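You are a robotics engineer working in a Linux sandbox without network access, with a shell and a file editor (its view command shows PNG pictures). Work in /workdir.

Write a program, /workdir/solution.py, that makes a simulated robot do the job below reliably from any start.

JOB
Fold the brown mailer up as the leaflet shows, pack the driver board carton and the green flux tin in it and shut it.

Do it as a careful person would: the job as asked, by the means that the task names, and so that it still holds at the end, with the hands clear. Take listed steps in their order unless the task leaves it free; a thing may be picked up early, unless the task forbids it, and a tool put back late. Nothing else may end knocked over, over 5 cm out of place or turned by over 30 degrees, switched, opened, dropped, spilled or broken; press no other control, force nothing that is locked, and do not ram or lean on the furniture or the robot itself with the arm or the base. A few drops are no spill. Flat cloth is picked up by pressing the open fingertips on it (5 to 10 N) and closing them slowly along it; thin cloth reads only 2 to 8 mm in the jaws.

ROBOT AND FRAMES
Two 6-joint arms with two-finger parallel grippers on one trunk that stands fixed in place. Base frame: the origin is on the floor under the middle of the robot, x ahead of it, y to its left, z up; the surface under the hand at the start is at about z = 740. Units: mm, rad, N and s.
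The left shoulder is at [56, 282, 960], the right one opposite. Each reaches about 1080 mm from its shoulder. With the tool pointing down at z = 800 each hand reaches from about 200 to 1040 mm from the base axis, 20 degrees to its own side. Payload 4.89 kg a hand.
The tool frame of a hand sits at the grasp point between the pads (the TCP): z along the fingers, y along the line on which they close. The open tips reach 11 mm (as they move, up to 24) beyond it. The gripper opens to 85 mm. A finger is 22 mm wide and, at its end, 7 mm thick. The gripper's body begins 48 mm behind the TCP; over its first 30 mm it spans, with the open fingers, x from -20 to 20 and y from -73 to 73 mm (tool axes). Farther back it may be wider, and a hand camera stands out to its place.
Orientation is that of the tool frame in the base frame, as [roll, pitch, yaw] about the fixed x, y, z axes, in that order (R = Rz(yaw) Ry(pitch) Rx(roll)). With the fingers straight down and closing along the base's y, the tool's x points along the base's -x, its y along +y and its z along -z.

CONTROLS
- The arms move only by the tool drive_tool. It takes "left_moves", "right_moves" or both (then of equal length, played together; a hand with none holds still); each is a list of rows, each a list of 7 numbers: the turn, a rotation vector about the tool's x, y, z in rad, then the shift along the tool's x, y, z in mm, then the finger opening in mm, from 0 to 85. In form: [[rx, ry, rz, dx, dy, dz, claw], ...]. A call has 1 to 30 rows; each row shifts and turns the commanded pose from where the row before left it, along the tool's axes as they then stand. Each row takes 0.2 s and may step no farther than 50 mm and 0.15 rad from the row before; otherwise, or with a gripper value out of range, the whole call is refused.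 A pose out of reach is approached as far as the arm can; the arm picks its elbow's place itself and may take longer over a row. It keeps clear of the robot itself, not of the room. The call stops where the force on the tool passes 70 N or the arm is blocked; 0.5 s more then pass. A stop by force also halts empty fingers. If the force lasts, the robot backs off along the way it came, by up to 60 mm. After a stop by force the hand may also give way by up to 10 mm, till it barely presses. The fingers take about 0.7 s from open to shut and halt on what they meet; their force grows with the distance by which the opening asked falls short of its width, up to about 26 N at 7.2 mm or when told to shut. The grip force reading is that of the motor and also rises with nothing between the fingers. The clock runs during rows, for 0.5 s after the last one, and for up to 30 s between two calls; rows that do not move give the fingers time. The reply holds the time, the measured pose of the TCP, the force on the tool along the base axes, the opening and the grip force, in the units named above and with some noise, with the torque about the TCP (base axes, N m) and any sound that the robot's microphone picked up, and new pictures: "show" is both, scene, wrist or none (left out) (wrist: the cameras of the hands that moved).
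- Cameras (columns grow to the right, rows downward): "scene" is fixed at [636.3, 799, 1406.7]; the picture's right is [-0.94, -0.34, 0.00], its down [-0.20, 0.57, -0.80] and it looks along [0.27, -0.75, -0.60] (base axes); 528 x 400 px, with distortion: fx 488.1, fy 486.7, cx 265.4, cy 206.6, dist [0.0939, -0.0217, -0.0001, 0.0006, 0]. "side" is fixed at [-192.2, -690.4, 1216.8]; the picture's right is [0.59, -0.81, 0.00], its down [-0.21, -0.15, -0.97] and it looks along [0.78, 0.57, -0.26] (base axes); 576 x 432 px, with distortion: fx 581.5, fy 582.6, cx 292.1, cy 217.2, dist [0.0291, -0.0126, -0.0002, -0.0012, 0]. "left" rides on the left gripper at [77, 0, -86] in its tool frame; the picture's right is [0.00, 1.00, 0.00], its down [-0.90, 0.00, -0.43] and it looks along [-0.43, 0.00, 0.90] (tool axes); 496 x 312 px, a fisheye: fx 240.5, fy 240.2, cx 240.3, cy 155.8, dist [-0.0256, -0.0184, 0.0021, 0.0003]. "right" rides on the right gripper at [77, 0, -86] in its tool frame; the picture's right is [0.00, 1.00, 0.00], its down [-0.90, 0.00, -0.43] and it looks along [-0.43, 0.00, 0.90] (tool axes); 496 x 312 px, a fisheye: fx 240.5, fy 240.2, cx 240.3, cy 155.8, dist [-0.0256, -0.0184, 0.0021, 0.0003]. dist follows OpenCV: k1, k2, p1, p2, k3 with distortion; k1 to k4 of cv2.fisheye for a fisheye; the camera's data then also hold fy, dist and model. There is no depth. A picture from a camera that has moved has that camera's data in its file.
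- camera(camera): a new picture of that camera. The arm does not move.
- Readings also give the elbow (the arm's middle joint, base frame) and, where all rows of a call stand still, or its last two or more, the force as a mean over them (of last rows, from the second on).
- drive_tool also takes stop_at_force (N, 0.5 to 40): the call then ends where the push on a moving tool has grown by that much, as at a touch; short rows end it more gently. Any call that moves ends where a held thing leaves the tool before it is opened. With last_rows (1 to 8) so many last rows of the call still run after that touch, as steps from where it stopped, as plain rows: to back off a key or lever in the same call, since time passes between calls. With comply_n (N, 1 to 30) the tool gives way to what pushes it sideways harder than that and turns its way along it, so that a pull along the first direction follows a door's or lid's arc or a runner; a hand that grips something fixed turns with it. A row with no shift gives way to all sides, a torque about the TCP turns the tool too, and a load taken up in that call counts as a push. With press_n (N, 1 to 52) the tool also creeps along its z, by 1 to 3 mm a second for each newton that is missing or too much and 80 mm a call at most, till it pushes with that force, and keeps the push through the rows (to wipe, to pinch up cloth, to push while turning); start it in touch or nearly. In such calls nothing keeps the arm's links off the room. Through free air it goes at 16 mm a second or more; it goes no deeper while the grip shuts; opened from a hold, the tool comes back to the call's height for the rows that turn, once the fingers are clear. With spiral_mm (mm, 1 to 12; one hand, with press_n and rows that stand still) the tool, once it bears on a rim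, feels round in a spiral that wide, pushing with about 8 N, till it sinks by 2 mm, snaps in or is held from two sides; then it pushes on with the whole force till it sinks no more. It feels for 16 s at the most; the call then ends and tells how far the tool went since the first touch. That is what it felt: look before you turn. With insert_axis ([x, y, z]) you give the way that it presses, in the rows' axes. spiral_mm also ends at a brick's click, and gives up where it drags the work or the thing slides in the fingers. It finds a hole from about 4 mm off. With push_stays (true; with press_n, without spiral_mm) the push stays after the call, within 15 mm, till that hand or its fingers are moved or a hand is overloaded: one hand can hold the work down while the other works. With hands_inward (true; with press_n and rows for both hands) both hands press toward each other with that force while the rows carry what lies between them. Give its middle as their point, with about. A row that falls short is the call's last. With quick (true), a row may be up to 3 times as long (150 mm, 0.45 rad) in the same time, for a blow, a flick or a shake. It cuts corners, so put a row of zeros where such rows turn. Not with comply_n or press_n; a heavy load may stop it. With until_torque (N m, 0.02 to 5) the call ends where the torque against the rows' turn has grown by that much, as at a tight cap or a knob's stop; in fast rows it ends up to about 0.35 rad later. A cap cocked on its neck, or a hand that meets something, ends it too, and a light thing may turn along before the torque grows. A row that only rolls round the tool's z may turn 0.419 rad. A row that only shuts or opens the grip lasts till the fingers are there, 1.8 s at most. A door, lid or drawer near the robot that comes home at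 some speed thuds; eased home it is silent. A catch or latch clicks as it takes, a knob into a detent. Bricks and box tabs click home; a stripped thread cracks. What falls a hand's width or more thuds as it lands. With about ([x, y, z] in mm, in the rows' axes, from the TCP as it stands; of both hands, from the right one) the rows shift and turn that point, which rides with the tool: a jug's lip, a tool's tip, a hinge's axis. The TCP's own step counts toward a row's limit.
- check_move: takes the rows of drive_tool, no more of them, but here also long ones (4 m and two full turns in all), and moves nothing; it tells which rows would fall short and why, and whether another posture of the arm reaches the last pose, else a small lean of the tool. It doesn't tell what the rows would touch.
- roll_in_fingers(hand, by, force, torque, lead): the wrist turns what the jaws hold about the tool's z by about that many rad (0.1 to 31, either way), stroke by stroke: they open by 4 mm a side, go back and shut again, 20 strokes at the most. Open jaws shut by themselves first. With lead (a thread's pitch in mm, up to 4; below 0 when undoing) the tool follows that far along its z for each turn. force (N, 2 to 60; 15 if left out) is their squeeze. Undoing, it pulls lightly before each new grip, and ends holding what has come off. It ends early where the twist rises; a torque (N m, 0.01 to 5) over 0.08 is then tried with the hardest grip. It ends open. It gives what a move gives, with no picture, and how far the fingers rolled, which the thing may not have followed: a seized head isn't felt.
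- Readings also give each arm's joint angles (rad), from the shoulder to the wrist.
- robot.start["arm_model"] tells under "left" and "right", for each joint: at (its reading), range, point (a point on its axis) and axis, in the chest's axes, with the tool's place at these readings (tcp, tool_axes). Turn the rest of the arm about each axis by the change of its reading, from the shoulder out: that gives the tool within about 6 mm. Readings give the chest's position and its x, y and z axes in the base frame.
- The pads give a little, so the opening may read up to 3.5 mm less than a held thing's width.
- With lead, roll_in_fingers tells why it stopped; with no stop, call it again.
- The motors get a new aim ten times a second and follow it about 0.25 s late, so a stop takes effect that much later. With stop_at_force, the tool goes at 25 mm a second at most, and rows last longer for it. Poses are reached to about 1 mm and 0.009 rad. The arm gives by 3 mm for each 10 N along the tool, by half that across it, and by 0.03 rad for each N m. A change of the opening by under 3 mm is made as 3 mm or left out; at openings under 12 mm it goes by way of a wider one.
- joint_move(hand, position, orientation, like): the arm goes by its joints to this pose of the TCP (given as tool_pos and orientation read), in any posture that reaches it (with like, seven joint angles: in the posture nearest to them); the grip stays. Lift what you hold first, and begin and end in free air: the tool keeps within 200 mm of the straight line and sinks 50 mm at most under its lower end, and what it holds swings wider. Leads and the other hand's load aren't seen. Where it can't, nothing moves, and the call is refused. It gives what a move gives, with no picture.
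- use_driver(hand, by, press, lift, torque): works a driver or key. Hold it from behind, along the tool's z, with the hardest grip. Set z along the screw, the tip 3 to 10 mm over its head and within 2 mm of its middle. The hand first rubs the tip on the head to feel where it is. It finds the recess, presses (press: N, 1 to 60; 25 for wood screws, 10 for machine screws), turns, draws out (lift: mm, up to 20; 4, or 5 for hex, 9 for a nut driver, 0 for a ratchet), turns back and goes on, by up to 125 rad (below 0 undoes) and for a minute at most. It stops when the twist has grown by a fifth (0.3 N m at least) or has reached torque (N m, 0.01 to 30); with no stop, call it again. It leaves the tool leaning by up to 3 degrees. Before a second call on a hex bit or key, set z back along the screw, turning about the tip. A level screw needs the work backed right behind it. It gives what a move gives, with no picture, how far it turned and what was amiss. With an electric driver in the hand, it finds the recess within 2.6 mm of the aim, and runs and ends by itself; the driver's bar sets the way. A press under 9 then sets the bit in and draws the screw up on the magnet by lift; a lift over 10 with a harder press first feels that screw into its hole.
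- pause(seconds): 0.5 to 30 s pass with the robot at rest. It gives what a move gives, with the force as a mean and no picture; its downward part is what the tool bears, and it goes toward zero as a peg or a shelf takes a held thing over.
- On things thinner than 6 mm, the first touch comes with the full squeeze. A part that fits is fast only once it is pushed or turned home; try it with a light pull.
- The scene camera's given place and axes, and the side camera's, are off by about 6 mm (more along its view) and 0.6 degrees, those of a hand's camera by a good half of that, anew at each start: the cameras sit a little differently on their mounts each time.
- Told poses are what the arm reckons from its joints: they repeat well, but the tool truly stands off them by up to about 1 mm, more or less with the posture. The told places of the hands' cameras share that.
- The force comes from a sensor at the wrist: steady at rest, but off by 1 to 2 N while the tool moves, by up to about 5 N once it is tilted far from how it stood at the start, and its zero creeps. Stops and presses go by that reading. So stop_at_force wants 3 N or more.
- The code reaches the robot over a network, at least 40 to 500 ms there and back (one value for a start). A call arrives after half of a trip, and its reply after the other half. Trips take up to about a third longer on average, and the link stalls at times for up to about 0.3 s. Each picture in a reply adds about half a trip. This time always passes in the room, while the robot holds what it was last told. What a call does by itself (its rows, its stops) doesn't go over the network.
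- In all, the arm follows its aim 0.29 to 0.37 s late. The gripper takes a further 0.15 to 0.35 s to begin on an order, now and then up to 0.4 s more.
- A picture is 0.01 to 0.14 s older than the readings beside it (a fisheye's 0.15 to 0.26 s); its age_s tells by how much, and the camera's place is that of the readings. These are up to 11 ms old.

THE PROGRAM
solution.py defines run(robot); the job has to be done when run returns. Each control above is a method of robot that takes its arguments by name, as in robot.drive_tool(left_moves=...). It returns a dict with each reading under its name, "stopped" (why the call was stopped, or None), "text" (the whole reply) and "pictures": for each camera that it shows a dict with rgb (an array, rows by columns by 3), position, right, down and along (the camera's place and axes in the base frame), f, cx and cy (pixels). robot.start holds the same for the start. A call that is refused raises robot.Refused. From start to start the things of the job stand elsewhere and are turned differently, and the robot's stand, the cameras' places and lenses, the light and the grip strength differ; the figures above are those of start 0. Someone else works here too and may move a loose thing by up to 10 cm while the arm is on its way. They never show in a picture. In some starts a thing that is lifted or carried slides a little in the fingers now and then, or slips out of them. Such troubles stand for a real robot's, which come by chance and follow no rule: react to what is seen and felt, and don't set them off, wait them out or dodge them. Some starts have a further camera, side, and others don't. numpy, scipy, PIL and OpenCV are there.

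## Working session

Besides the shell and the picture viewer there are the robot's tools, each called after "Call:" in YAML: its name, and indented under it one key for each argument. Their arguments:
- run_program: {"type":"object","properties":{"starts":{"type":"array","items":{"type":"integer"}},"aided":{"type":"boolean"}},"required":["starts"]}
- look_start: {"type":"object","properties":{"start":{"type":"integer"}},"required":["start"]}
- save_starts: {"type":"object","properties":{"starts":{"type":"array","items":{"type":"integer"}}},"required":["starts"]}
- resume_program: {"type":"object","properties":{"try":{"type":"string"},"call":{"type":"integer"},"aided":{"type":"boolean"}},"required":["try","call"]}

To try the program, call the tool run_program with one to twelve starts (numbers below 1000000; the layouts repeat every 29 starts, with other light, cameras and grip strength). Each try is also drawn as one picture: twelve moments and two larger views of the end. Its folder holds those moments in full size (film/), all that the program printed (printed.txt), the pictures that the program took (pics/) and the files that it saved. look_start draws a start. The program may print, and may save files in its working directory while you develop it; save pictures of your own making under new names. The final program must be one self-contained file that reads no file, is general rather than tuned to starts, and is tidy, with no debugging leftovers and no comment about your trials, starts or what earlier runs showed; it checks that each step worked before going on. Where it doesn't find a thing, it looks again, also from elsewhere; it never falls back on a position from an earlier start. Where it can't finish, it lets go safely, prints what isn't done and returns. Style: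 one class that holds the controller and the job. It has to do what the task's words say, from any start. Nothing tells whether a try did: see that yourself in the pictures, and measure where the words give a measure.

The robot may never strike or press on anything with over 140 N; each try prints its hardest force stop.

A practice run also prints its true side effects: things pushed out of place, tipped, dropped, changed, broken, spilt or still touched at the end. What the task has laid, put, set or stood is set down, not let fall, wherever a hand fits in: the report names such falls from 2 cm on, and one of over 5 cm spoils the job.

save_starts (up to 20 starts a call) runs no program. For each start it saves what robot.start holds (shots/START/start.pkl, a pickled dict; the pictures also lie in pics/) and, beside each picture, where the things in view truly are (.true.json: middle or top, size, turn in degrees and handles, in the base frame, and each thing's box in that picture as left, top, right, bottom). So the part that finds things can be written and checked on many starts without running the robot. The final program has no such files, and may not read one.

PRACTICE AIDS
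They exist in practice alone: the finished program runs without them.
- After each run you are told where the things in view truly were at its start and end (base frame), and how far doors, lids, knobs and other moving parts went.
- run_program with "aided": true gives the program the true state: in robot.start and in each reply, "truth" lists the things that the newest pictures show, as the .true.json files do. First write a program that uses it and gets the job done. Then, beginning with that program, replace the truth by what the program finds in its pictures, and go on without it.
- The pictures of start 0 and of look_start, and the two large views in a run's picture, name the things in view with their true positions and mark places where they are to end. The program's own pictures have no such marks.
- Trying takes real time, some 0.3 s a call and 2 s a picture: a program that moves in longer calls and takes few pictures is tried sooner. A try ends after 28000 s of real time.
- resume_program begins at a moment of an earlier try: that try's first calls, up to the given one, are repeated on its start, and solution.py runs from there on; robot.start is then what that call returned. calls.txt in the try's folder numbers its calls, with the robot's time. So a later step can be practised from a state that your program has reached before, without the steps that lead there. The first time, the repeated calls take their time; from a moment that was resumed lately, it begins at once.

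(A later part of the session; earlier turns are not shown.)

```bash
cd /workdir; cat src/e_job.py | head -420
```

```text
    # ---- the carton and the tin ----

    def clearance(self, views, middle, reach, ignore=None):
        """A function that tells how far points about middle are from other things on the table."""
        top = self.top_view(views, middle, reach, 3)
        taken = (top['known'] - top['table'] - top['card'] > 0.5) & (top['grid'][..., 0] > self.edge)
        if ignore:
            taken &= np.linalg.norm(top['grid'] - self.items[ignore][0], axis=2) > ITEM_RADIUS[ignore] + 14
        taken = cv2.morphologyEx(taken.astype(np.uint8), cv2.MORPH_OPEN, np.ones((3, 3), np.uint8))
        distance = 3 * np.minimum(cv2.distanceTransform(1 - taken, cv2.DIST_L2, 5), 100)
        return lambda points: sample(distance, (points - top['grid'][0, 0])[None, :, ::-1] / 3)[0]

    @staticmethod
    def grip_pose(name, place, heading, tilt, gap):
        """The pose of a hand round an item, leaning toward heading, as its camera does."""
        axes = rot(Z, heading + 90) @ lean(0, -tilt)
        tip = vec(*place, TABLE_Z + 3 + 11 * cos_sin(tilt)[1])
        return tip - axes[:, 2] * tip_length(ITEM_WIDTH[name]), axes, gap

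    def choose_grip(self, name, place, yaw, room):
        """The best hand, heading and lean within reach; the grip that suits packing comes first."""
        choices = []
        for hand in SIDE:
            homeward = np.degrees(np.arctan2(*(self.shoulder[hand][:2] - place)[::-1]))
            for heading in yaw + np.arange(0, 360, 180 if name == CARTON else 15):
                c, s = cos_sin(heading)
                swing = abs(wrap(heading - homeward))
                for tilt in (PACK_LEAN, 29, 36):
                    tcp, axes, _ = self.grip_pose(name, place, heading, tilt, OPEN)
                    spare = REACH - np.linalg.norm(tcp + 110 * Z - 242 * axes[:, 2] - self.shoulder[hand])
                    low_parts = [(0, -62), (0, -48), (0, 48), (0, 62), *([(125, 0)] if tilt > PACK_LEAN else [])]
                    crowding = max(0, 30 - room(place + vec(*low_parts) @ [[c, s], [-s, c]]).min())
                    cost = 100 * (hand == LEFT) + 3 * tilt + 2 * crowding + swing / 8 + 2 * max(0, 25 - spare)
                    if spare > 0 and swing < 110:
                        choices.append((cost, hand, heading, tilt))
        if not choices:
            raise Failed(f'the {name} is out of reach')
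        return min(choices)[1:]

    def locate(self, name):
        """Looks for an item where it was last, then over the whole table. Returns the views."""
        place = vec(*self.items[name][0], TABLE_Z)
        views = [self.look(RIGHT, vec(min(place[0] - 110, 740), min(place[1] - 50, 0), 1090), place, -X)]
        found = self.find_item(name, views, place, 130)
        for aside in (0, -70, 70):
            if not found:
                views = self.survey(aside)
                found = self.find_item(name, views, (820, 20), 340)
                self.move(LEFT, self.resting(LEFT))
        if not found:
            raise Failed(f'the {name} is not to be seen')
        self.items[name] = found
        return views

    def pick(self, name):
        """Lifts an item off the table. Returns the hand and its lean."""
        views = self.locate(name)
        room = self.clearance(views, self.items[name][0], 220, name)
        hand, heading, tilt = self.choose_grip(name, *self.items[name], room)
        if hand == LEFT:
            self.move(RIGHT, self.resting(RIGHT))
        place, yaw = self.items[name]
        self.move(hand, shifted(self.grip_pose(name, place, heading, tilt, OPEN), 110 * Z), hold=3)
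        found = self.find_item(name, [self.picture(hand)], place, 120)
        self.items[name] = found or self.items[name]
        if not found or np.linalg.norm(found[0] - place) > 25:
            raise Failed(f'the {name} has moved')
        grip = self.grip_pose(name, found[0], heading + wrap(found[1] - yaw, 180), tilt, OPEN)
        self.move(hand, shifted(grip, 60 * Z), shifted(grip, 26 * Z))
        if self.move(hand, grip, step=5, stop_at_force=8):
            raise Failed(f'something is in the way of the {name}')
        self.move(hand, shifted(grip, gap=0), hold=3)
        self.check_grip(hand, name)
        self.taken = hand, shifted(grip, gap=0)
        self.move(hand, shifted(grip, 75 * Z, 0), step=20)
        self.check_grip(hand, name)
        return hand, tilt

    def check_grip(self, hand, name):
        if abs(self.gap(hand) - ITEM_WIDTH[name] + 2) > 6:
            raise Failed(f'the {name} is not in the fingers')

    def set_down(self, hand, pose):
        """Lowers what is held toward a pose until it touches, and lets go."""
        self.move(hand, shifted(pose, -3 * Z), step=4, stop_at_force=5)
        self.move(hand, shifted(self.aim[hand], gap=min(self.gap(hand) + 13, OPEN)), hold=3)
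        self.taken = None

    def put_back(self):
        """Returns what is still in the fingers to where it was taken from."""
        (hand, pose), self.taken = self.taken, None
        if self.gap(hand) > 10:
            rise = max(0, pose[0][2] + 85 - self.aim[hand][0][2])
            self.move(hand, shifted(self.aim[hand], rise * Z), shifted(pose, 85 * Z), shifted(pose, 22 * Z), step=25)
            self.set_down(hand, pose)

    def in_the_way(self, places, radius, margin=0):
        """Which places lie in the flat mailer's way to the table's edge, or in the right arm's."""
        x, y = (np.atleast_2d(places) - (self.edge, FOLD_Y)).T
        turn = wrap(FOLD_YAW - self.state['yaw'])
        stations = [vec(*self.point(0, 20, 0)[:2], self.state['yaw']), vec(*self.blank_goal(turn), self.state['yaw']),
                    vec(*self.blank_goal(turn), self.state['yaw'] + turn), vec(*self.blank_goal(0), self.state['yaw'] + turn)]
        swept = []
        for a, b in zip(stations, stations[1:]):
            for *hub, yaw in np.linspace(a, b, 20):
                middle = hub - 20 * rot(Z, yaw)[:2, 1]
                swept += panel_rims(dict(self.state, x=middle[0], y=middle[1], yaw=yaw))
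        distance, _ = KDTree(np.concatenate(swept)[:, 0, :2]).query(np.atleast_2d(places))
        return (distance < radius + 15 + margin) | ((x < 190 + margin) & (y > -285 - margin)) | ((x < 55) & (y > -420))

    def park(self, name, views):
        """Puts an item on a free spot where the right hand can take it for packing."""
        middle = vec(self.edge + 230, FOLD_Y - 310)
        spots = middle + np.mgrid[-100:61:10, -130:71:10].reshape(2, -1).T
        cost = np.linalg.norm(spots - middle, axis=1) + 5 * np.maximum(90 - self.clearance(views, middle, 240, name)(spots), 0)
        spot = spots[np.argmin(cost + 1000 * self.in_the_way(spots, ITEM_RADIUS[name], 15))]
        hand, tilt = self.pick(name)
        homeward = np.degrees(np.arctan2(*(self.shoulder[RIGHT][:2] - spot)[::-1]))
        pose = self.grip_pose(name, spot, homeward if hand == RIGHT else 180, tilt, 0)
        self.move(hand, shifted(pose, 75 * Z), shifted(pose, 22 * Z), step=25)
        self.items[name] = (spot, homeward)
        self.check_grip(hand, name)
        self.set_down(hand, pose)
        self.move(hand, shifted(self.aim[hand], 130 * Z))

    def clear_the_way(self):
        """Finds the things, and parks those items that are in the way."""
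        for _ in range(5):
            views = self.find_things()
            names = [name for name, (place, _) in self.items.items() if self.in_the_way(place, ITEM_RADIUS[name])[0]]
            if not names:
                return
            self.park(names[0], views)
        raise Failed('the way is not clear')

    def contents(self):
        """Looks into the box. Returns the x, in the box frame, of each item that lies in it."""
        view, middle, inside = self.inspect('above'), self.point(0, 0, 0), {}
        self.move(LEFT, self.resting(LEFT))
        for name in ITEM_WIDTH:
            found = self.find_item(name, [view], middle, 40, CARD + ITEM_HEIGHT)
            x, y, _ = vec(*(found[0] - middle[:2]), 0) @ self.box_axes() if found else np.full(3, np.inf)
            if abs(x) < 68 and abs(y) < 38:
                inside[name] = x
        return inside

    def pack(self, name):
        """Sets an item on the free side of the box's floor, tilted so that the hand clears the wall."""
        inside = self.contents()
        if name in inside:
            return
        views = self.locate(name)
        room = self.clearance(views, self.items[name][0], 220, name)
        if self.choose_grip(name, *self.items[name], room)[::2] != (RIGHT, PACK_LEAN):
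            self.park(name, views)
        if self.pick(name) != (RIGHT, PACK_LEAN):
            raise Failed(f'the {name} cannot be taken so that it goes into the box')
        k = 1 if sum(inside.values()) < 0 else -1
        spot, tilt = k * PACK_X, rot(Y, -k * PACK_TILT)

        def over(x, y, z):
            tip = tilt @ vec(0, 0, 3 + 11 * cos_sin(PACK_LEAN)[1])
            low = CARD + ITEM_WIDTH[name] / 2 * cos_sin(PACK_TILT)[1]
            return shifted(self.at(tip + (x, y, low + z), tilt @ lean(0, -PACK_LEAN), ITEM_WIDTH[name]), gap=0)

        self.move(RIGHT, over(180, -50, 80), over(spot, -45, 75), over(spot, -9, 68), step=25)
        self.check_grip(RIGHT, name)
        if self.move(RIGHT, over(spot, -8, 55), over(spot, 0, 25), step=5, stop_at_force=8):
            raise Failed(f'the {name} does not go into the box')
        self.set_down(RIGHT, over(spot, 0, 0))
        gap = self.aim[RIGHT][2]
        self.move(RIGHT, *(shifted(pose, gap=gap) for pose in (over(spot, 0, 20), over(spot, -12, 65), over(spot, -50, 110))),
                  self.resting(RIGHT))
        if name not in self.contents():
            raise Failed(f'the {name} is not in the box')

    # ---- the flat mailer ----

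    def blank_goal(self, turn):
        """Where the flat mailer's middle is to go: a place with room to turn, then the table's edge."""
        return vec(self.edge + 150, FOLD_Y + 25) if abs(turn) > 20 else vec(self.edge + 69, FOLD_Y + 5)

    def slide_blank(self, slack):
        """Drags the flat mailer with the fingertips until its front wall overhangs the table's edge.

        The card slips under the fingers, and follows them by about two thirds.
        """
        follows = 0.65
        for _ in range(12):
            turn = wrap(FOLD_YAW - self.state['yaw'])
            hub = self.point(0, 20, 0)[:2]
            shift = self.blank_goal(turn) - hub
            if np.all(np.abs([turn, *shift]) < slack * vec(0.5, 1, 3)):
                return
            travel = shift / follows
            if np.linalg.norm(shift) > 30:
                shift, travel = vec(shift, travel) * min(1, 130 / np.linalg.norm(shift))
                strokes = {LEFT: [hub + (shift - travel) / 2, hub + (shift + travel) / 2]}
            else:
                sweep = np.clip(turn / follows, -100, 100)
                travel *= min(1, 20 / (np.linalg.norm(travel) + 0.1))
                strokes = {hand: [hub + travel * (t + 0.3) - k * 110 * vec(*cos_sin(90 + sweep * t))
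                                  for t in np.linspace(-0.5, 0.5, int(abs(sweep) / 8) + 2)] for hand, k in SIDE.items()}
            self.stroke(strokes)
            self.find_blank(hub + shift)
        raise Failed('the mailer does not slide into place')

    def stroke(self, strokes):
        """Draws the shut fingertips along lines on the flat mailer, pressed on with about 10 N."""
        def on_card(hand, place, height):
            axes = rot(Z, FOLD_YAW) @ lean(SIDE[hand] * 15, -15)
            tip = vec(*place, TABLE_Z + CARD / 2 + standoff(axes, Z) + height)
            return tip - axes[:, 2] * tip_length(0), axes, 0

        self.drive({hand: [on_card(hand, line[0], z) for z in (60, 8)] for hand, line in strokes.items()}, hold=2)
        unloaded = {hand: self.force(hand)[2] for hand in strokes}
        self.drive({hand: [on_card(hand, line[0], -5)] for hand, line in strokes.items()}, step=5, hold=2)
        height = {hand: -5 + 0.3 * (self.force(hand)[2] - unloaded[hand] - 10) for hand in strokes}
        self.drive({hand: [on_card(hand, place, height[hand]) for place in line] for hand, line in strokes.items()},
                   step=8, hold=1)
        self.drive({hand: [on_card(hand, line[-1], 50)] for hand, line in strokes.items()})

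    def place_blank(self):
        self.find_blank(self.point(0, 20, 0))
        self.slide_blank(slack=12)
        self.calibrate()
        self.slide_blank(slack=3)
        self.at_edge = True

    # ---- folding ----

    def on_back_wall(self, angle, radius=44, x=35, to_x=-18, off=0):
        axes = lean(to_x, np.interp(angle, [90, 125, 160], [30, 14, 0]), 90)
        y, z = on_arc(angle, radius, standoff(axes, vec(0, *on_arc(angle, 0, 1))) + off)
        return self.at((x, 56.5 + y, 1.5 + z), axes)

    def round_the_lid(self):
        """The left hand's way from the back of the upright wall to above the mailer."""
        return [self.on_back_wall(90, off=18), self.on_back_wall(90, 110, off=45),
                self.at((-130, 155, 230), lean(-30, 10, 70)), self.at((-130, 70, 300), lean(-20, 0, 40))]

    def raise_back_wall(self):
        """The right hand tips the lid up over the table's edge; the left gets under it and folds it over."""
        def under_lid(angle):
            y, z = on_arc(angle, 190, np.interp(angle, [15, 40, 100], [44, 29, 15]))
            return self.at((-58, 56.5 + y, 1.5 + z), slant(180, 55, vec(0, *cos_sin(min(1.2 * angle, 90)))))

        beside, low, on_wall = slant(180, 55, Y), slant(-73, 66, -Z), self.on_back_wall
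        self.drive({LEFT: [self.at((-150, 150, 120), lean(-35, 0, 80)), self.at((-105, 243, 70), beside),
                           self.at((-100, 243, 17), beside)],
                    RIGHT: [self.at((110, -120, 150), slant(-60, 35, -Y)), self.at((30, -95, 60), low),
                            self.at((30, -95, 16), low)]})
        self.move(RIGHT, self.at((30, -95, -7), low), step=6)
        self.move(LEFT, self.at((-58, 243, 17), beside), step=15)
        self.move(RIGHT, self.at((30, -95, 25), low), step=14)
        self.pin(RIGHT, 76, -23, low, heights=(28, 0), step=14)
        self.move(LEFT, *map(under_lid, range(20, 91, 7)))
        self.move(LEFT, *map(under_lid, np.linspace(97, 132, 5)),
                  on_wall(130, 150, -30, -28), on_wall(128, 100, 0, -20), on_wall(126), step=25)
        self.move(LEFT, *map(on_wall, np.linspace(131, 150, 5)), hold=5)
        self.move(LEFT, on_wall(125), on_wall(100, off=5), *self.round_the_lid())
        self.move(RIGHT, shifted(self.aim[RIGHT], 35 * Z))
        self.move(RIGHT, self.at((150, -70, 90), lean(35, -35)), self.resting(RIGHT))
        self.confirm('above', 18, {'back wall': 73})

    def crease_back_wall(self):
        """Presses the back wall nearly flat, so that it springs back to square."""
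        on_wall = self.on_back_wall
        self.pin(RIGHT, 152, -20, lean(45, -4), 35)
        self.move(LEFT, *self.round_the_lid()[::-1])
        self.move(LEFT, *map(on_wall, np.linspace(95, 155, 9)), step=15)
        self.move(LEFT, on_wall(155, off=-11), step=4, hold=26)
        self.move(LEFT, on_wall(150, off=3), on_wall(125), on_wall(100, off=5), *self.round_the_lid())
        self.withdraw(RIGHT)
        self.state.update({'left back ear': -13, 'right back ear': -13})
        self.confirm('above', 5, {'back wall': 88})

    def fold_front_wall(self):
        """The right hand comes up under the overhanging wall while the left holds the floor down."""
        def on_wall(angle, off=0):
            axes = lean(np.interp(angle, [60, 150], [8, 25]), np.interp(angle, [0, 60, 150], [-65, -58, -5]))
            normal = vec(0, *on_arc(angle, 0, 1)) * (1, -1, 1)
            y, z = on_arc(angle, 42, standoff(axes, normal) + off + np.interp(angle, [0, 30], [8, 0]))
            return self.at((55, -56.5 - y, 1.5 + z), axes)

        if self.state['x'] - self.edge > 65:
            raise Failed('the front wall does not overhang the table')
        axes, low = lean(-12, -23), lean(30, -55)
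        below = [self.at((120, -135, 50), low), self.at((100, -135, -22), low), on_wall(0, 4)]
        self.drive({LEFT: [self.at((-80, -50, 190), axes)], RIGHT: below})
        self.pin(LEFT, -65, 31, axes, 35)
        self.move(RIGHT, *map(on_wall, np.linspace(5, 154, 18)))
        self.move(RIGHT, on_wall(154, -11), step=4, hold=26)
        self.move(RIGHT, on_wall(150, 3), on_wall(125), on_wall(100, 3), on_wall(85, 20),
                  self.at((90, -110, 85), lean(25, -40)), self.resting(RIGHT))
        self.move(LEFT, self.at((-68, 5, 80), axes), self.at((-80, -40, 190), axes))
        self.state.update({'left front ear': -21, 'right front ear': -21})
        self.confirm('above', 14, {'front wall': 88})

    def carry(self, hand, overhang):
        """Slides the held mailer, squarely, until its middle is so far from the table's edge."""
        tcp, axes, gap = self.aim[hand]
        tcp, axes = (tcp - self.point(0, 0, 0)) @ self.box_axes(), self.box_axes().T @ axes
        self.state.update(x=self.edge + overhang, y=FOLD_Y - 5, yaw=FOLD_YAW)
        self.move(hand, (self.point(*tcp), self.box_axes() @ axes, gap), step=12)

    def pull_to_edge(self, slack=3):
        """Draws the mailer by its front wall to where the side walls overhang the table's edge."""
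        for _ in range(3):
            off = [self.state['x'] - self.edge - 26, self.state['y'] - FOLD_Y, wrap(self.state['yaw'] - FOLD_YAW)]
            if np.all(np.abs(off) < slack * vec(1, 7, 0.7)):
                return
            self.let_go()
            axes, clear = lean(-15, 0, -90), self.at((-60, -40, 130), lean(-25, -4, -30), 50)
            self.move(LEFT, clear, self.at((-30, -60, 90), axes, 50), self.at((-30, -60, 30), axes, 50))
            self.move(LEFT, self.at((-30, -57, 30), axes), hold=3)
            self.carry(LEFT, 26)
            self.move(LEFT, shifted(self.aim[LEFT], gap=30), hold=3)
            self.move(LEFT, self.at((-30, -57, 90), axes, 30), self.at((-60, -40, 130), lean(-25, -4, -30), 30))
            self.inspect('above')
        raise Failed('the mailer does not come to the edge of the table')

    def fold_ears(self, hand):
        """Folds in the front and back ear on one side, well past square, as they spring back."""
        k = SIDE[hand]
        self.steady(OTHER[hand])
        for end in (-1, 1):
            def on_ear(angle, off=0, radius=38, z=16):
                axes = lean(k * 50, end * np.interp(angle, [0, 90], [15, 0]))
                normal = vec(*on_arc(angle, 0, 1), 0) * (k, -end, 0)
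                x, y = on_arc(angle, radius, standoff(axes, normal) + off)
                return self.at((k * (90 + x), end * (58 - y), z), axes)

            self.move(hand, on_ear(-45, 10, 85, 70), on_ear(-45, 10, 75), on_ear(-45, 8))
            self.move(hand, *map(on_ear, np.linspace(-35, 156, 16)), hold=10)
            self.move(hand, *map(on_ear, np.linspace(137, 60, 5)), on_ear(60, 25, 38, 30), on_ear(60, 60, 38, 70))
        self.move(hand, self.resting(hand))
        self.confirm(hand, 40, {f'{hand} front ear': 84, f'{hand} back ear': 84})
        self.move(hand, self.resting(hand))

    def square_walls(self, hand):
        """Nudges the front and back wall upright; leaning out, their ears would prop the side wall up."""
        k = SIDE[hand]
        for end in (-1, 1):
            def outside(x, off, z=42):
                axes = lean(k * 48, end * 22)
                return self.at((k * x, end * (56.5 + standoff(axes, end * Y) + off), z), axes)

            self.move(hand, outside(160, 25, 110), outside(74, 20), outside(74, 8))
            self.move(hand, outside(74, -4), outside(74, -4), outside(74, 6), step=3)
            self.move(hand, outside(74, 20), outside(160, 25, 110))

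    def on_side_wall(self, hand, x, z, outward=5, y=-20):
        k = SIDE[hand]
        return self.at((k * x, y, z), lean(k * outward, -3, k * 90))

    def roll_side_wall(self, hand):
        """Lifts a flat side wall by its overhanging corner, rolls it over the ears and rubs its tabs into their slots."""
        k, on_wall = SIDE[hand], partial(self.on_side_wall, hand)

        def under(angle, off=0, radius=106):
            axes = lean(k * np.interp(angle, [0, 45, 95], [58, 55, 30]), -5, k * np.interp(angle, [35, 95], [0, 90]))
            nx, nz = on_arc(angle, 0, 1)
            x, z = on_arc(angle, radius, standoff(axes, vec(k * nx, 0, nz)) + off + np.interp(angle, [0, 40], [9, 0]))
            y = np.interp(angle, [15, 45], [self.edge - 21 - self.point(k * (93 + radius), 0, 0)[0], -38])
            return self.at((k * (93 + x), y, 1.5 + z), axes)

        def over(angle):
            outward = np.interp(angle, [0, 90, 140], [30, 15, 0])
            nx, nz = on_arc(90 + angle, 0, 1)
            x, z = on_arc(90 + angle, np.interp(angle, [0, 60, 120], [48, 44, 53]),
                          standoff(lean(outward, -3, 90), vec(nx, 0, nz)))
            return on_wall(np.interp(angle, [0, 90, 180], [93, 89, 86.1]) + x, 59.7 + z, outward,
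                           np.interp(angle, [0, 120], [-36, -20]))

        beside = under(0, 5, 146)
        self.move(hand, shifted(beside, 90 * Z), beside)
        self.move(hand, under(0, 5), *map(under, np.linspace(0, 90, 12)), step=20)
        self.move(hand, *map(over, np.linspace(10, 135, 12)), on_wall(47, 18, -14, -12), on_wall(55, 10, -14, -8), step=15)
        if not self.stands(OTHER[hand]):
            self.press(OTHER[hand], 45)
        self.move(hand, on_wall(76, 16, -14, -8), step=4)
        self.press(hand, 22, (k, 0, 0.2), hold=8)
        self.press(hand, 20, k * X, hold=8, wipe=-10 * Z)
        self.move(hand, on_wall(40, 25, -14, -8))

    def pinch_side_wall(self, hand):
        """Takes a side wall that has sprung half open between the fingers, and folds it down again."""
        k = SIDE[hand]

        def astride(outside, tilt, gap):
            """The outer finger's tip at outside (x, z), and the wrist tilted outward."""
            c, s = cos_sin(tilt)
            x, z = vec(*outside) + gap / 2 * vec(-c, s)
            return self.at((k * x, -10, z), lean(k * tilt, -5), gap)

        def lifting(angle):
            return astride(vec(93, 1.5) + on_arc(angle, 35, CARD / 2), np.interp(angle, [40, 90], [62, 38]),
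                           np.interp(angle, [60, 90], [OPEN, 68]))

        def curling(angle):
            c, s = cos_sin(angle)
            outside = vec(94, np.interp(angle, [0, 45, 85], [36, 30, 22]))
            span = vec(86 - 42 * c - 1.5 * s, 59.7 - 42 * s + 1.5 * c + 7 * c) - outside
            return astride(outside, max(0, np.degrees(np.arctan2(span[1], -span[0]))), np.linalg.norm(span))

        self.move(hand, astride((195, 110), 62, OPEN), astride((195, 16), 62, OPEN))
        self.move(hand, *map(lifting, np.linspace(26, 90, 11)), step=12)
        self.move(hand, *map(curling, np.linspace(0, 80, 12)), astride((94.5, 26), 0, 10), step=6)
        self.move(hand, shifted(self.aim[hand], gap=0), hold=3)
        self.move(hand, shifted(self.aim[hand], -12 * Z), step=2, hold=2)
        self.move(hand, shifted(self.aim[hand], gap=40), hold=3)
        self.move(hand, shifted(self.aim[hand], 70 * Z))

    def fold_side_wall(self, hand):
        """Folds a double side wall and presses on its top until the tabs click home."""
        self.pull_to_edge(slack=8)
        k, on_wall = SIDE[hand], partial(self.on_side_wall, hand)
        creases = [f'{hand} {name}' for name in ('outer wall', 'wall top', 'inner wall')]
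```

```bash
cd /workdir; cat src/e_job.py | tail -n +421; cat src/d_look.py; cat lg3.sh go.sh; cat dev/wrap.py
```

```text
        fold = self.pinch_side_wall if self.state[creases[2]] > 25 else self.roll_side_wall
        self.steady(OTHER[hand])
        if not self.stands(OTHER[hand]):
            self.square_walls(hand)
        self.state.update(zip(creases, (39, 32, 53)))
        fold(hand)
        self.move(hand, on_wall(55, 75, y=-8), on_wall(80, 72, y=-6), on_wall(80, 64, y=-6), step=20)
        self.press(hand, 28, hold=8)
        self.move(hand, on_wall(80, 105, y=-6))
        self.move(hand, self.at((k * 130, -30, 140), lean(k * 20, -5, k * 45)), self.resting(hand))
        if 'click' not in self.heard:
            raise Failed(f'the tabs of the {hand} wall did not click home')
        self.heard = ''
        self.state.update(zip(creases, (90, 93, 87)))
        self.state.update(dict.fromkeys(['front wall', 'back wall', f'{hand} front ear', f'{hand} back ear'], 89))
        if not self.stands(OTHER[hand]):
            self.let_go()
        self.inspect('above')

    def fold_flap(self):
        """Pinches the tuck flap from the side and creases it, the lid leaning back a little."""
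        self.steady(RIGHT)
        upright = lean(-45, 0, 90)

        def on_flap(angle, gap=0, out=0):
            lid = rot(X, -np.interp(angle, [40, 105], [0, 13]))
            flap = lid @ rot(X, angle)
            tip = vec(0, 57.5, 59.5) + 109.5 * lid[:, 2] + flap @ (vec(-48, 0, 24) - upright[:, 2] * out)
            return shifted(self.at(tip, flap @ upright), gap=gap)

        self.move(LEFT, self.at((-150, -20, 230), lean(-35, 0), 40), on_flap(0, 40, 70), on_flap(0, 40))
        self.move(LEFT, on_flap(0), hold=3)
        self.move(LEFT, *map(on_flap, np.linspace(7, 105, 15)), hold=10)
        self.move(LEFT, *map(on_flap, np.linspace(98, 60, 7)), on_flap(58, 24), hold=3)
        self.move(LEFT, on_flap(58, 24, 70), self.at((-150, -50, 260), lean(-30, -10, 30)))
        self.confirm('above', 20, {'flap': 56})

    def fold_wing(self, hand):
        k = SIDE[hand]
        self.steady(OTHER[hand])

        def on_wing(angle, off=0, radius=32, z=87):
            axes = lean(k * np.interp(angle, [90, 170], [55, 35]), np.interp(angle, [0, 90, 170], [15, -10, -42]))
            normal = vec(*on_arc(angle, 0, 1), 0) * (k, -1, 0)
            x, y = on_arc(angle, radius, standoff(axes, normal) + off)
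            return self.at((k * (82 + x), 58 - y, z), axes)

        self.move(hand, self.resting(hand), on_wing(40, 30, 110, 170), on_wing(0, 15, 85), on_wing(0, 10))
        self.move(hand, *map(on_wing, np.linspace(0, 168, 17)), on_wing(168, -8), hold=15)
        self.move(hand, *map(on_wing, np.linspace(158, 80, 7)), on_wing(80, 50), self.resting(hand))
        self.confirm(hand, 25, {f'{hand} wing': 98})
        self.move(hand, self.resting(hand))

    def push_onto_table(self):
        self.steady(LEFT)
        self.carry(LEFT, 100)
        self.withdraw(LEFT)

    def shut_lid(self):
        """The left hand's two fingers curl the flap, lower the lid and tuck it in; the right holds the box."""
        def fingers(front, back):
            span = back - front
            return self.at((front + back) / 2, lean(0, -np.degrees(np.arctan2(span[2], span[1])), -90), np.linalg.norm(span))

        def astride(rise, curl=112, slack=0):
            """One finger on the flap and one on the lid, which rises at an angle from its crease."""
            (c, s), (flap_c, flap_s) = cos_sin(rise), cos_sin(rise - curl)
            crease, normal = vec(0, 57, 59.5), vec(0, s, c)
            front = crease + vec(0, -109.5 * c - 35 * flap_c + 1.5 * flap_s + np.clip(37 * flap_s, 0, 7.5),
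                                 109.5 * s + 35 * flap_s + 1.5 * flap_c)
            toward = vec(0, *cos_sin(np.interp(rise, [22, 60, 90], [26, 8, 0])))
            return fingers(front, front + toward * (1.5 + slack - (front - crease) @ normal) / (toward @ normal))

        ledge = lean(25, 0, 90)
        self.move(RIGHT, self.at((170, -20, 130), lean(35, -10, 30)), self.at((125, -20, 120), ledge),
                  self.at((99, 0, 75), ledge), self.at((99, 0, 62), ledge))
        self.press(RIGHT, 25)
        rise, tucked = 90 - self.state['lid'], fingers(vec(0, -56, 72), vec(0, -15, 84))
        start = astride(rise, 45, 12) if rise > 20 else shifted(tucked, 30 * Z)
        self.move(LEFT, self.at((-60, -40, 270), lean(-15, 0, -60), start[2]), shifted(start, 30 * Z), start)
        if rise > 20:
            self.move(LEFT, *(astride(rise, curl, np.interp(curl, [45, 90, 112], [12, 8, 1]))
                              for curl in np.linspace(52, 112, 9)))
            self.move(LEFT, *(astride(angle) for angle in np.r_[86:49:-4, 47:31:-3, 30:19:-2] if angle < rise),
                      step=5, hold=2)
        self.move(LEFT, tucked, fingers(vec(0, -68, 66), vec(0, -19, 74)),
                  fingers(vec(0, -74, 48), vec(0, -25, 56)), step=4, hold=10)
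        self.move(LEFT, fingers(vec(0, -74, 68), vec(0, -25, 76)), fingers(vec(0, -90, 108), vec(0, -41, 116)), step=6)
        self.withdraw(RIGHT)
        self.move(LEFT, self.resting(LEFT))
        self.confirm('level', 6, {'lid': 90, 'flap': 90})
        self.move(LEFT, self.resting(LEFT))

    # ---- the job ----

    def clear_hands(self):
        """Puts back what is carried and takes both hands away."""
        if self.taken:
            with suppress(Failed, self.robot.Refused):
                self.put_back()
        for hand in sorted(SIDE, key=lambda hand: hand == self.holder):
            with suppress(Failed, self.robot.Refused):
                self.withdraw(hand)

    def attempt(self, step, *arguments):
        """Does a step; after a mishap it clears the hands, looks at the mailer and does it again."""
        for tries in range(1, TRIES + 1):
            try:
                if tries > 1 and self.at_edge:
                    self.inspect('above', *LOOSE_CREASES)
                    self.move(LEFT, self.resting(LEFT))
                return step(*arguments)
            except (Failed, self.robot.Refused):
                self.clear_hands()
                if tries == TRIES:
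                    raise

    def steps(self):
        return [
            ('clear the way', self.clear_the_way),
            ('bring the mailer to the edge of the table', self.place_blank),
            ('raise the back wall', self.raise_back_wall),
            ('crease the back wall', self.crease_back_wall),
            ('fold the front wall', self.fold_front_wall),
            ('let the side walls overhang', self.pull_to_edge),
            ('fold the right ears', self.fold_ears, RIGHT),
            ('fold the right wall', self.fold_side_wall, RIGHT),
            ('fold the left ears', self.fold_ears, LEFT),
            ('fold the left wall', self.fold_side_wall, LEFT),
            ('fold the tuck flap', self.fold_flap),
            ('fold the left wing', self.fold_wing, LEFT),
            ('fold the right wing', self.fold_wing, RIGHT),
            ('push the box onto the table', self.push_onto_table),
            (f'pack the {CARTON}', self.pack, CARTON),
            (f'pack the {TIN}', self.pack, TIN),
            ('shut the lid', self.shut_lid)]

    def run(self):
        steps = self.steps()
        while steps:
            try:
                self.attempt(*steps[0][1:])
            except (Failed, self.robot.Refused) as trouble:
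                print(f'Stopped, as {trouble}. Not done: {", ".join(step[0] for step in steps)}.')
                return
            steps.pop(0)
        print('The mailer is folded, packed and shut.')


def run(robot):
    MailerJob(robot).run()

    @staticmethod
    def mount_leeway():
        return {(hand, i): 3 if i < 3 else 0.35 for hand in SIDE for i in range(6)}

    def look(self, hand, place, target, camera_side):
        self.move(hand, camera_pose(place, target, camera_side), hold=3)
        return self.picture(hand)

    def look_from(self, hand, place, target, camera_side):
        """A picture from a place in the box frame."""
        return self.look(hand, self.point(*place), self.point(*target), self.box_axes() @ camera_side)

    def survey(self, aside=0):
        """Pictures of the whole work area, by both hands."""
        views = []
        for x in (670, 850):
            self.drive({hand: [camera_pose(vec(595, y + aside, 1180), vec(x, y + aside, TABLE_Z), -X)]
                        for hand, y in ((LEFT, 205), (RIGHT, -120))}, hold=3)
            views += [self.picture(hand) for hand in SIDE]
        return views

    def find_things(self):
        """Finds the table's edge, the flat mailer, the carton and the tin."""
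        views = []
        for aside in (0, -70, 70):
            views += self.survey(aside)
            self.search_mailer(views, (790, 150), 260, 180)
            self.items = {name: self.find_item(name, views, (820, 20), 340) for name in ITEM_WIDTH}
            if self.fit_mailer(views, POSE_LEEWAY) > 0.25 and self.find_edge(views) and all(self.items.values()):
                return views
        raise Failed('the mailer, the carton, the tin or the edge of the table is not to be seen')

    def find_blank(self, middle):
        """Measures the pose of the flat mailer, which is expected about middle."""
        target = vec(middle[0] + 30, middle[1], TABLE_Z)
        self.drive({LEFT: [camera_pose(vec(min(target[0] - 60, 700), target[1], 1140), target, -X)],
                    RIGHT: [(vec(560, -200, 900), rot(Z, FOLD_YAW) @ lean(15, -15), 0)]}, hold=3)
        views = [self.picture(LEFT)]
        self.search_mailer(views, middle, 160, 180)
        if self.fit_mailer(views, POSE_LEEWAY) < 0.4:
            self.find_things()

    def calibrate(self):
        """Fits the cameras' mounts, the flat mailer's pose and the table's edge to views all round."""
        views = [self.look_from(hand, place, (0, 40, 0), side) for hand, place, side in (
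            (LEFT, (70, 40, 380), X), (LEFT, (0, 20, 330), -Y), (LEFT, (-70, 40, 380), -X))]
        self.move(LEFT, self.resting(LEFT))
        views += [self.look_from(RIGHT, place, (20, 20, 0), side) for place, side in (
            ((130, -90, 310), -Y), ((200, 0, 310), X))]
        self.move(RIGHT, self.resting(RIGHT))
        if self.fit_mailer(views, {**POSE_LEEWAY, **self.mount_leeway()}) < 0.6 or not self.find_edge(views):
            raise Failed('the mailer does not match its outline')

    def inspect(self, station, *creases):
        """Measures the mailer's pose and the given creases from one of four stations. Returns the view."""
        hand, place, *aim = {
            'above': (LEFT, (0, -120, 420), (0, 20, 60), -Y),
            'level': (LEFT, (-290, -20, 190), (0, 0, 50), Z),
            LEFT: (LEFT, (-200, -10, 330), (-60, 0, 30), -X),
            RIGHT: (RIGHT, (200, -10, 330), (60, 0, 30), X)}[station]
        for aside in (vec(0, 0, 0), vec(0, -30, 90)):
            view = self.look_from(hand, place + aside, *aim)
            if self.fit_folds(view, creases):
                return view
        raise Failed('the mailer is not to be seen')

    def fit_folds(self, view, creases):
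        """Fits the pose and the creases to a view, the given ones at any angle. Tells if they match."""
        def cover(state):
            shape = np.zeros(view['known'].shape, np.uint8)
            for rim in panel_rims(state):
                fill(shape, project(view, rim[:, 0], state))
            change = sum(abs(state[crease] - expected[crease]) for crease in creases)
            return np.sum(cv2.dilate(shape, None) * (2 * view['card'] - view['known'])) - 3 * change

        expected = self.state
        fits = [(0.45, expected)]
        for anywhere in (False, True):
            self.state = dict(expected)
            if anywhere:
                self.search_mailer([view], self.point(0, 0, 0), 120, 32)
            for free in (POSE_LEEWAY, {**POSE_LEEWAY, **dict.fromkeys(LOOSE_CREASES, 2.5)}, POSE_LEEWAY):
                share = self.fit_mailer([view], free)
                variants = [{**self.state, crease: angle} for crease in creases for angle in range(-24, 103, 6)]
                self.state = max([self.state, *variants], key=cover)
            fits.append((share, self.state))
            if share > 0.65:
                break
        self.state = max(fits, key=lambda fit: fit[0])[1]
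        return self.state is not expected

    def confirm(self, station, tolerance, angles):
        """Checks in a picture that creases have not sprung back from their angles by over a tolerance."""
        self.state.update(angles)
        self.inspect(station, *angles)
        for crease, angle in angles.items():
            if self.state[crease] < angle - tolerance:
                raise Failed(f'the {crease} has sprung back to {self.state[crease]:.0f} degrees')
            self.state[crease] = min(self.state[crease], angle)
# lg3.sh run from to : compact log, showing only the deviations that changed
python3 - "$@" <<'P'
import sys,re
a,b=int(sys.argv[2]),int(sys.argv[3]); on=False; prev={}
for l in open(f'/workdir/runs/{sys.argv[1]}/log.txt'):
    m=re.match(r'## (\d+) ',l)
    if m: on=a<=int(m[1])<=b
    if not on: continue
    if l.startswith('  '):
        d=dict(re.findall(r' ([a-zA-Z]+)=(-?\d+)',l))
        l=re.sub(r' ([a-zA-Z]+)=(-?\d+)',lambda m:'' if m[1] in prev and abs(int(prev[m[1]])-int(m[2]))<2 else m[0],l)
        prev={k:(prev[k] if k in prev and abs(int(prev[k])-int(v))<2 else v) for k,v in d.items()}
        l=re.sub(r' [LR]F\(-?[0-3] -?[0-3] -?[0-3]\)','',l); l=re.sub(r'F\(-?[0-2] -?[0-2] -?[0-2]\)','',l)
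        l=re.sub(r" \d+s "," ",l,count=1); l=re.sub(r'[a-z_]*([a-z_]{4}:)',r'\1',l,count=1).strip()
    print(l.rstrip()[:170])
P
# usage: go.sh 'override=True,last=5' [run_dir stage]
cd /workdir; cat src/[a-e]_*.py > tmp/final.py; cat tmp/final.py dev/wrap.py > solution.py
echo "CFG.update($1)" >> solution.py
if [ -n "$2" ]; then python3 - "$2" "$3" <<'P'
import sys,pickle,zlib,base64
b=open(f'runs/{sys.argv[1]}/snap{sys.argv[2]}.pkl','rb').read()
open('solution.py','a').write(f"CFG.update(first={sys.argv[2]},snap={base64.b64encode(zlib.compress(b))!r})\n"); print('resume at call',pickle.loads(b)['n'])
P
fi
python3 -c "import ast;ast.parse(open('solution.py').read())"; date +%T


# ======== dev wrapper ========
import pickle, sys, traceback, zlib, base64
np.set_printoptions(precision=1, suppress=True, linewidth=200)
CFG = dict(override=False, first=0, last=99, snap=None)
SHORT = lambda n: ''.join(w[0] if w != 'wing' else 'W' for w in n.split()) + ('p' if n == 'flap' else '')
class Quit(Exception): pass
class Proxy:
    def __init__(s, r, job): s.r = r; s.start = r.start; s.Refused = r.Refused; s.n = 0; s.job = job
    def __getattr__(s, k):
        def f(**kw):
            s.n += 1; o = getattr(s.r, k)(**kw); s.job.take(o); return o
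        return f
class Dev(MailerJob):
    def __init__(s, r):
        s.parts = {}; s.rec = []; s.stage = 'init'; s.take(r.start)
        start = r.start
        if CFG['snap']:
            snap = pickle.loads(zlib.decompress(base64.b64decode(CFG['snap'])))
            p = Proxy(r, s); p.start = dict(snap['start'], **{k: v for k, v in start.items() if k != 'arm_model'})
            super().__init__(p)
            s.at_edge = CFG['first'] > 1; s.__dict__.update(snap['vars'])
        else: super().__init__(Proxy(r, s))
        s.start0 = {k: s.robot.start[k] for k in s.robot.start if k != 'pictures' and k != 'truth'}
    def take(s, o):
        for t in o.get('truth') or []: s.parts[t['name'].replace('brown mailer ', '').replace('tuck ', '').replace('lid wing', 'wing')] = t
    def out(s, *a):
        with open('log.txt', 'a') as f: print(*a, file=f)
    def true(s):
        m = s.parts.get('brown mailer')
        if not m: return {}
        return dict({n: t['now'] for n, t in s.parts.items() if n in PANELS and 'now' in t}, x=m['centre'][0], y=m['centre'][1], yaw=m['yaw'])
    def tline(s):
        t = s.true()
        if not t: return ''
        m = s.parts['brown mailer']; d = (vec(*m['centre']) - s.point(0, 0, 0)) @ s.box_axes()
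        return f"box({d[0]:.0f} {d[1]:.0f} {d[2]:.0f}){wrap(t['yaw']-s.state['yaw']):.1f}" + (f" t{m['tilt']}" if m['tilt'] else '') + ' ' + ' '.join(
            f'{SHORT(n)}={t[n]:.0f}' for n in PANELS if n in t and abs(t[n] - s.state[n]) > CFG.get('tol', 4))
    def drive(s, paths, *a, **kw):
        f = sys._getframe(1)
        while f.f_code.co_name in ('move', 'drive', 'press'): f = f.f_back
        try: return super().drive(paths, *a, **kw)
        finally:
            o = s.reading; t = f"  {s.robot.n} {o['clock']:.0f}s {f.f_code.co_name}:{f.f_lineno}"; Q = s.box_axes(); v = lambda x: '(' + ' '.join(f'{c:.0f}' for c in x) + ')'
            for h in SIDE:
                p, R = s.measured(h); t += ' ' + h[0].upper()
                if h in paths: t += v((p + R[:, 2] * tip_length(min(85, s.gap(h))) - s.point(0, 0, 0)) @ Q) + f'g{s.gap(h):.0f}'
                t += 'F' + v(vec(*o[h + '_ft_force']) @ Q)
            s.out(t, s.tline(), o.get('heard') or '', ('STOP ' + o['stopped'][11:110]) if o['stopped'] else '')
    def picture(s, hand):
        v = super().picture(hand); f = sys._getframe(1); names = []
        while f: names.append(f.f_code.co_name); f = f.f_back
        s.rec.append(dict(tag=s.stage, by=names[:5], cam=hand, n=s.robot.n, state=dict(s.state), edge=s.edge, tint=dict(s.table_tint), parts=dict(s.parts), true=s.true(),
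                          pic={k: v[k] for k in v if k not in ('card', 'table', 'white', 'green', 'blue', 'known', 'warm')},
                          o={k: x for k, x in s.reading.items() if k.startswith(('left', 'right'))}))
        return v
    def fit_mailer(s, views, free):
        r = s.share = super().fit_mailer(views, free)
        if s.stage in ('clear_the_way', 'place_blank'): s.out(f'# fit {len(views)} share {r:.2f} at', vec(s.state['x'], s.state['y'], s.state['yaw']), s.tline())
        return r
    def find_edge(s, views):
        r = super().find_edge(views); s.out('# edge', r, s.edge and round(s.edge, 1)); return r
    def find_item(s, name, *a, **kw):
        r = super().find_item(name, *a, **kw); t = s.parts.get(name)
        s.out('# item', name[-6:], r and (r[0], r[1]), t and ('true', t['centre'], t['yaw'], t['tilt'], 'inbox', (vec(*t['centre']) - s.point(0, 0, 0)) @ s.box_axes())); return r
    def choose_grip(s, *a):
        r = super().choose_grip(*a); s.out('# grip', r[0], round(r[1]), r[2]); return r
    def fit_folds(s, view, creases):
        r = super().fit_folds(view, creases)
        s.out(f'# look {r} {s.share:.2f}', {SHORT(c): round(s.state[c]) for c in creases}, f"E={s.state['x']-s.edge:.0f}", s.tline())
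        if CFG['override']:
            t = s.true(); s.state.update({k: t[k] for k in (*creases, 'x', 'y', 'yaw') if k in t})
        return r
    def clear_hands(s):
        s.out('# FAILED', repr(sys.exc_info()[1])[:200])
        if CFG.get('once'): raise Quit
        super().clear_hands()
    def attempt(s, step, *a):
        s.stage = step.__name__ + ''.join('_' + x.split()[-1] for x in a); s.i += 1
        s.out(f'## {s.i} {s.stage} call {s.robot.n} {s.reading["clock"]:.0f}s')
        keep = {k: getattr(s, k) for k in ('aim', 'off_aim', 'holder', 'taken', 'at_edge', 'state', 'table_tint', 'edge', 'items', 'parts', 'reading')}
        keep['reading'] = {k: x for k, x in s.reading.items() if k not in ('pictures', 'truth')}
        pickle.dump(dict(vars=keep, start=s.start0, n=s.robot.n), open(f'snap{s.i}.pkl', 'wb'))
        try: return super().attempt(step, *a)
        finally: pickle.dump(s.rec, open('rec.pkl', 'wb'))
    def steps(s):
        s.i = CFG['first'] - 1
        return super().steps()[CFG['first']:CFG['last'] + 1]
def run(robot):
    j = Dev(robot)
    try: exp(j) if CFG.get('exp') else j.run()
    except Quit: pass
    except Exception: j.out(traceback.format_exc()); raise
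    j.out('## end', f'{j.reading["clock"]:.0f}s', {SHORT(k): round(v) for k, v in j.true().items()})
```

```bash
cd /workdir; cat src/c_see.py; ls -d */ ; ls tries 2>/dev/null | tail -15
```

```text
    # ---- seeing ----

    def picture(self, hand):
        """A new picture of a hand's camera, with maps of what its pixels show."""
        reply = self.robot.camera(camera=hand)
        view = dict(reply['pictures'][hand], hand=hand)
        view['axes'] = np.column_stack([view['right'], view['down'], view['along']])
        log = np.log(cv2.GaussianBlur(view['rgb'].astype(np.float32), (0, 0), 0.7) + 4)
        red, green, blue = log.transpose(2, 0, 1)
        colour = np.dstack([red - blue, green - (red + blue) / 2, log.mean(axis=2)])
        known = self.unhidden(view)

        grid = np.stack(np.meshgrid(np.arange(650, 950, 5), np.arange(-250, 350, 5), TABLE_Z), -1)[:, :, 0]
        pixels = project(view, grid, self.state)
        on_table = sample(colour, pixels)[sample(known, pixels) > 0.9]
        if hand not in self.table_tint:
            self.table_tint[hand] = self.find_table_tint(on_table)
        tint = self.table_tint[hand]
        bare = on_table[np.linalg.norm(on_table[:, :2] - tint, axis=1) < 0.07, 2]
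        level = np.median(bare) if len(bare) > 30 else np.median(colour[known > 0, 2])
        warm, greenish, light = (colour - vec(*tint, level)).astype(np.float32).transpose(2, 0, 1)

        known *= light > -1.3
        neutral = ramp(np.hypot(warm, 2 * greenish), 0.17, 0.09)
        maps = {
            'card': ramp(warm, 0.33, 0.45) * ramp(warm, 1.05, 0.85) * ramp(greenish, -0.02, 0.02),
            'table': neutral * ramp(light, 0.3, 0.15),
            'white': neutral * np.maximum(ramp(light, 0.1, 0.28), ramp(colour[..., 2], 5.45, 5.52)),
            'green': ramp(greenish - 0.5 * np.maximum(warm, 0), 0.06, 0.16),
            'blue': ramp(warm, -0.2, -0.45) * ramp(greenish, 0.2, 0.1),
        }
        view.update({name: m * known for name, m in maps.items()}, known=known, warm=warm)
        return view

    @staticmethod
    def find_table_tint(colours):
        """The table's tint: the coolest one that covers a good share of the work area."""
        if len(colours) < 500:
            raise Failed('the table is not in view')
        warm = colours[:, 0]
        levels = np.percentile(warm, np.arange(1, 100))
        share = (np.abs(warm - levels[:, None]) < 0.04).mean(axis=1)
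        level = levels[np.argmax(share > 0.3 * share.max())]
        return np.median(colours[np.abs(warm - level) < 0.1, :2], axis=0)

    def unhidden(self, view):
        """1 where a picture shows the room, 0 where it shows a hand or lies outside the lens."""
        rows, columns = np.indices(view['rgb'].shape[:2])
        hidden = (np.hypot(columns - view['cx'], rows - view['cy']) > 0.98 * view['f']).astype(np.uint8)
        for hand in SIDE:
            position, axes = self.measured(hand)
            for i, block in enumerate(hand_blocks(self.gap(hand))):
                corners = block @ axes.T + position
                if (hand, i) != (view['hand'], 1) and ((corners - view['position']) @ view['along']).max() > 0:
                    dense = ((corners + corners[:, None]) / 2).reshape(-1, 3)
                    fill(hidden, cv2.convexHull(project(view, dense, self.state).astype(np.float32)))
        return 1 - cv2.dilate(hidden, np.ones((5, 5), np.uint8)).astype(np.float32)

    def top_view(self, views, middle, reach, step, height=0):
        """The views' maps, laid on a level plane; rows run along x and columns along y."""
        span = np.arange(-reach, reach + step / 2, step)
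        grid = np.stack(np.meshgrid(middle[0] + span, middle[1] + span, TABLE_Z + height, indexing='ij'), -1)[:, :, 0]
        pixels = [project(view, grid, self.state) for view in views]
        top = {name: sum(sample(view[name], p) for view, p in zip(views, pixels))
               for name in ('known', 'card', 'table', 'white', 'green', 'blue')}
        count = np.maximum(top['known'], 1)
        return dict({name: m / count for name, m in top.items()}, grid=grid[..., :2])

    def find_edge(self, views):
        """Measures the x of the table's front edge, which the robot faces squarely."""
        top = self.top_view(views, (640, 60), 330, 1)
        table = top['table']
        floor = top['known'] - table - top['card']
        step = np.r_[-np.ones(30), 0, np.ones(30)]
        contrast = np.correlate((table - floor).mean(axis=1), step, 'same')
        row = 150 + np.argmax(contrast[150:-150])
        band = slice(row - 15, row + 16)
        clean = (top['known'][band].min(axis=0) > 0.9) & (table[row + 8:row + 30].mean(axis=0) > 0.8) \
            & (top['card'][row - 30:row - 15].mean(axis=0) < 0.2)
        if clean.sum() < 30:
            return False
        profile = np.median(table[band, clean], axis=1)
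        inside = ramp(profile, profile[:8].mean(), profile[-8:].mean())
        self.edge = top['grid'][row + 15, 0, 0] + 0.5 - inside.sum()
        return True

    def search_mailer(self, views, middle, reach, turn):
        """Sets the mailer's pose to the one, within reach and turn, that covers the most card."""
        step = 4
        top = self.top_view(views, middle, reach + 290, step, CARD)
        here = vec(self.state['x'], self.state['y'], 0)
        eye = np.mean([view['position'] for view in views], axis=0)

        def template(yaw):
            shape = np.zeros((161, 161), np.uint8)
            for rim in panel_rims(dict(self.state, yaw=yaw)):
                rays = rim[:, 0] - eye
                shadow = eye + rays * (TABLE_Z + CARD - eye[2]) / rays[:, 2:]
                fill(shape, (shadow - here)[:, 1::-1] / step + 80)
            return [2.0 * shape - cv2.dilate(shape, np.ones((13, 13), np.uint8))]

        yaws = self.state['yaw'] + np.arange(-turn, turn + 1, 4)
        _, pixel, yaw = best_match([2 * top['card'] - top['known']], template, yaws)
        self.state.update(x=top['grid'][pixel][0], y=top['grid'][pixel][1], yaw=wrap(yaw))

    def outline_gaps(self, view, reach):
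        """For the mailer's outline in a view: which rim points, their normals, and where the card ends."""
        rims = [project(view, rim, self.state) for rim in panel_rims(self.state)]
        shape = np.zeros(view['known'].shape, np.uint8)
        for rim in rims:
            fill(shape, rim[:, 0])
        points, ahead, above = np.concatenate(rims).transpose(1, 0, 2)
        normals = (ahead - points)[:, ::-1] * (1, -1)
        normals /= np.linalg.norm(normals, axis=1, keepdims=True) + 1e-9

        def across(image, offsets):
            return sample(image, points[:, None] + normals[:, None] * offsets[:, None])

        shape, near = shape.astype(np.float32), np.arange(2.0, 6.0)
        side = across(shape, -near).mean(axis=1) - across(shape, near).mean(axis=1)
        normals *= np.where(side < 0, -1, 1)[:, None]
        offsets = np.arange(-reach - 3, reach + 3.1, 0.5)
        known = across(view['known'], offsets)
        card = 2 * across(view['card'], offsets) - known
        total = np.cumsum(np.pad(card, ((0, 0), (1, 0))), axis=1)
        at, width = np.arange(6, len(offsets) - 5), max(6, reach)
        step = 2 * total[:, at] - total[:, np.maximum(at - width, 0)] - total[:, np.minimum(at + width, len(offsets))]
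        coarse = offsets[at[np.argmax(step - 0.02 * np.abs(offsets[at]), axis=1)]]
        close = np.abs(offsets - coarse[:, None]) <= 2.5
        slope = np.maximum(-np.gradient(across(view['warm'], offsets), axis=1), 0) ** 2 * close + 1e-12
        ends = slope @ offsets / slope.sum(axis=1) + 0.5 - np.abs(((above - points) * normals).sum(axis=1))
        ends[(step.max(axis=1) < 6) | (np.where(close, known, 1).min(axis=1) < 0.9)] = np.nan
        chosen = np.flatnonzero((np.abs(side) > 0.9) & (known[:, np.abs(offsets) < 3].min(axis=1) > 0.9))
        return chosen, normals[chosen], ends[chosen]

    def fit_mailer(self, views, free):
        """Fits the state's free entries, each given with its leeway, to the mailer's outline.

        Returns the share of the outline in view that matches.
        """
        names, leeway = list(free), vec(*free.values())
        prior = vec(*(self.state[name] for name in names))
        for reach in (24, 16, 10, 6, 4, 3, 3):
            gaps = [self.outline_gaps(view, reach) for view in views]

            def along_normals(state):
                points = np.concatenate(panel_rims(state))[:, 0]
                return np.concatenate([(project(view, points[chosen], state) * normals).sum(axis=1)
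                                       for view, (chosen, normals, _) in zip(views, gaps)])

            now = along_normals(self.state)
            errors = np.concatenate([ends for _, _, ends in gaps])
            found = np.isfinite(errors)
            if found.sum() < 25:
                return 0.0
            jacobian = np.column_stack([(along_normals({**self.state, name: self.state[name] + 0.1}) - now) / 0.1
                                        for name in names])[found]
            values, change = vec(*(self.state[name] for name in names)), np.zeros(len(names))
            for _ in range(6):
                weights = 0.5 / (1 + ((errors[found] - jacobian @ change) / (reach / 4)) ** 2) ** 2
                normal = (jacobian.T * weights) @ jacobian + np.diag(leeway ** -2)
                change = np.linalg.solve(normal, (jacobian.T * weights) @ errors[found] + (prior - values) / leeway ** 2)
            self.state.update(zip(names, values + change))
        return np.sum(np.abs(errors[found] - jacobian @ change) < 1.5) / len(errors)

    def find_item(self, name, views, middle, reach, height=ITEM_HEIGHT):
        """The place and yaw of the carton or the tin within reach of middle, or None."""
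        def match(views, middle, reach, step, yaws):
            top = self.top_view(views, middle, reach + 50, step, height)
            span = np.arange(-54, 55, step)
            gx, gy = np.meshgrid(span, span, indexing='ij')

            def carton(yaw):
                c, s = cos_sin(yaw)
                along, across = gx * c + gy * s, gy * c - gx * s
                top_face = (np.abs(along) < 39) & (np.abs(across) < 24)
                around = (np.abs(along) < 46) & (np.abs(across) < 31)
                band = top_face & (across > 10)
                return [4.0 * band - around, 1.5 * (top_face & ~band) - 0.75 * around, -1.0 * top_face]

            def tin(_):
                radius = np.hypot(gx, gy)
                return [2.0 * (radius < 25.5) - (radius < 38)]

            if name == CARTON:
                score, pixel, yaw = best_match([top['blue'], top['white'], top['card']], carton, yaws)
            else:
                score, pixel, yaw = best_match([top['green']], tin, [0])
            return score, top['grid'][pixel], yaw, views

        by_hand = [[view for view in views if view['hand'] == hand] for hand in SIDE]
        _, place, yaw, views = max((match(group, middle, reach, 3, range(0, 360, 8)) for group in by_hand if group),
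                                   key=lambda result: result[0])
        score, place, yaw, _ = match(views, place, 10, 1, yaw + np.arange(-8, 9, 2))
        return (place, yaw) if score > 0.5 else None
__pycache__/
dev/
pics/
runs/
shots/
src/
start0/
tmp/
```

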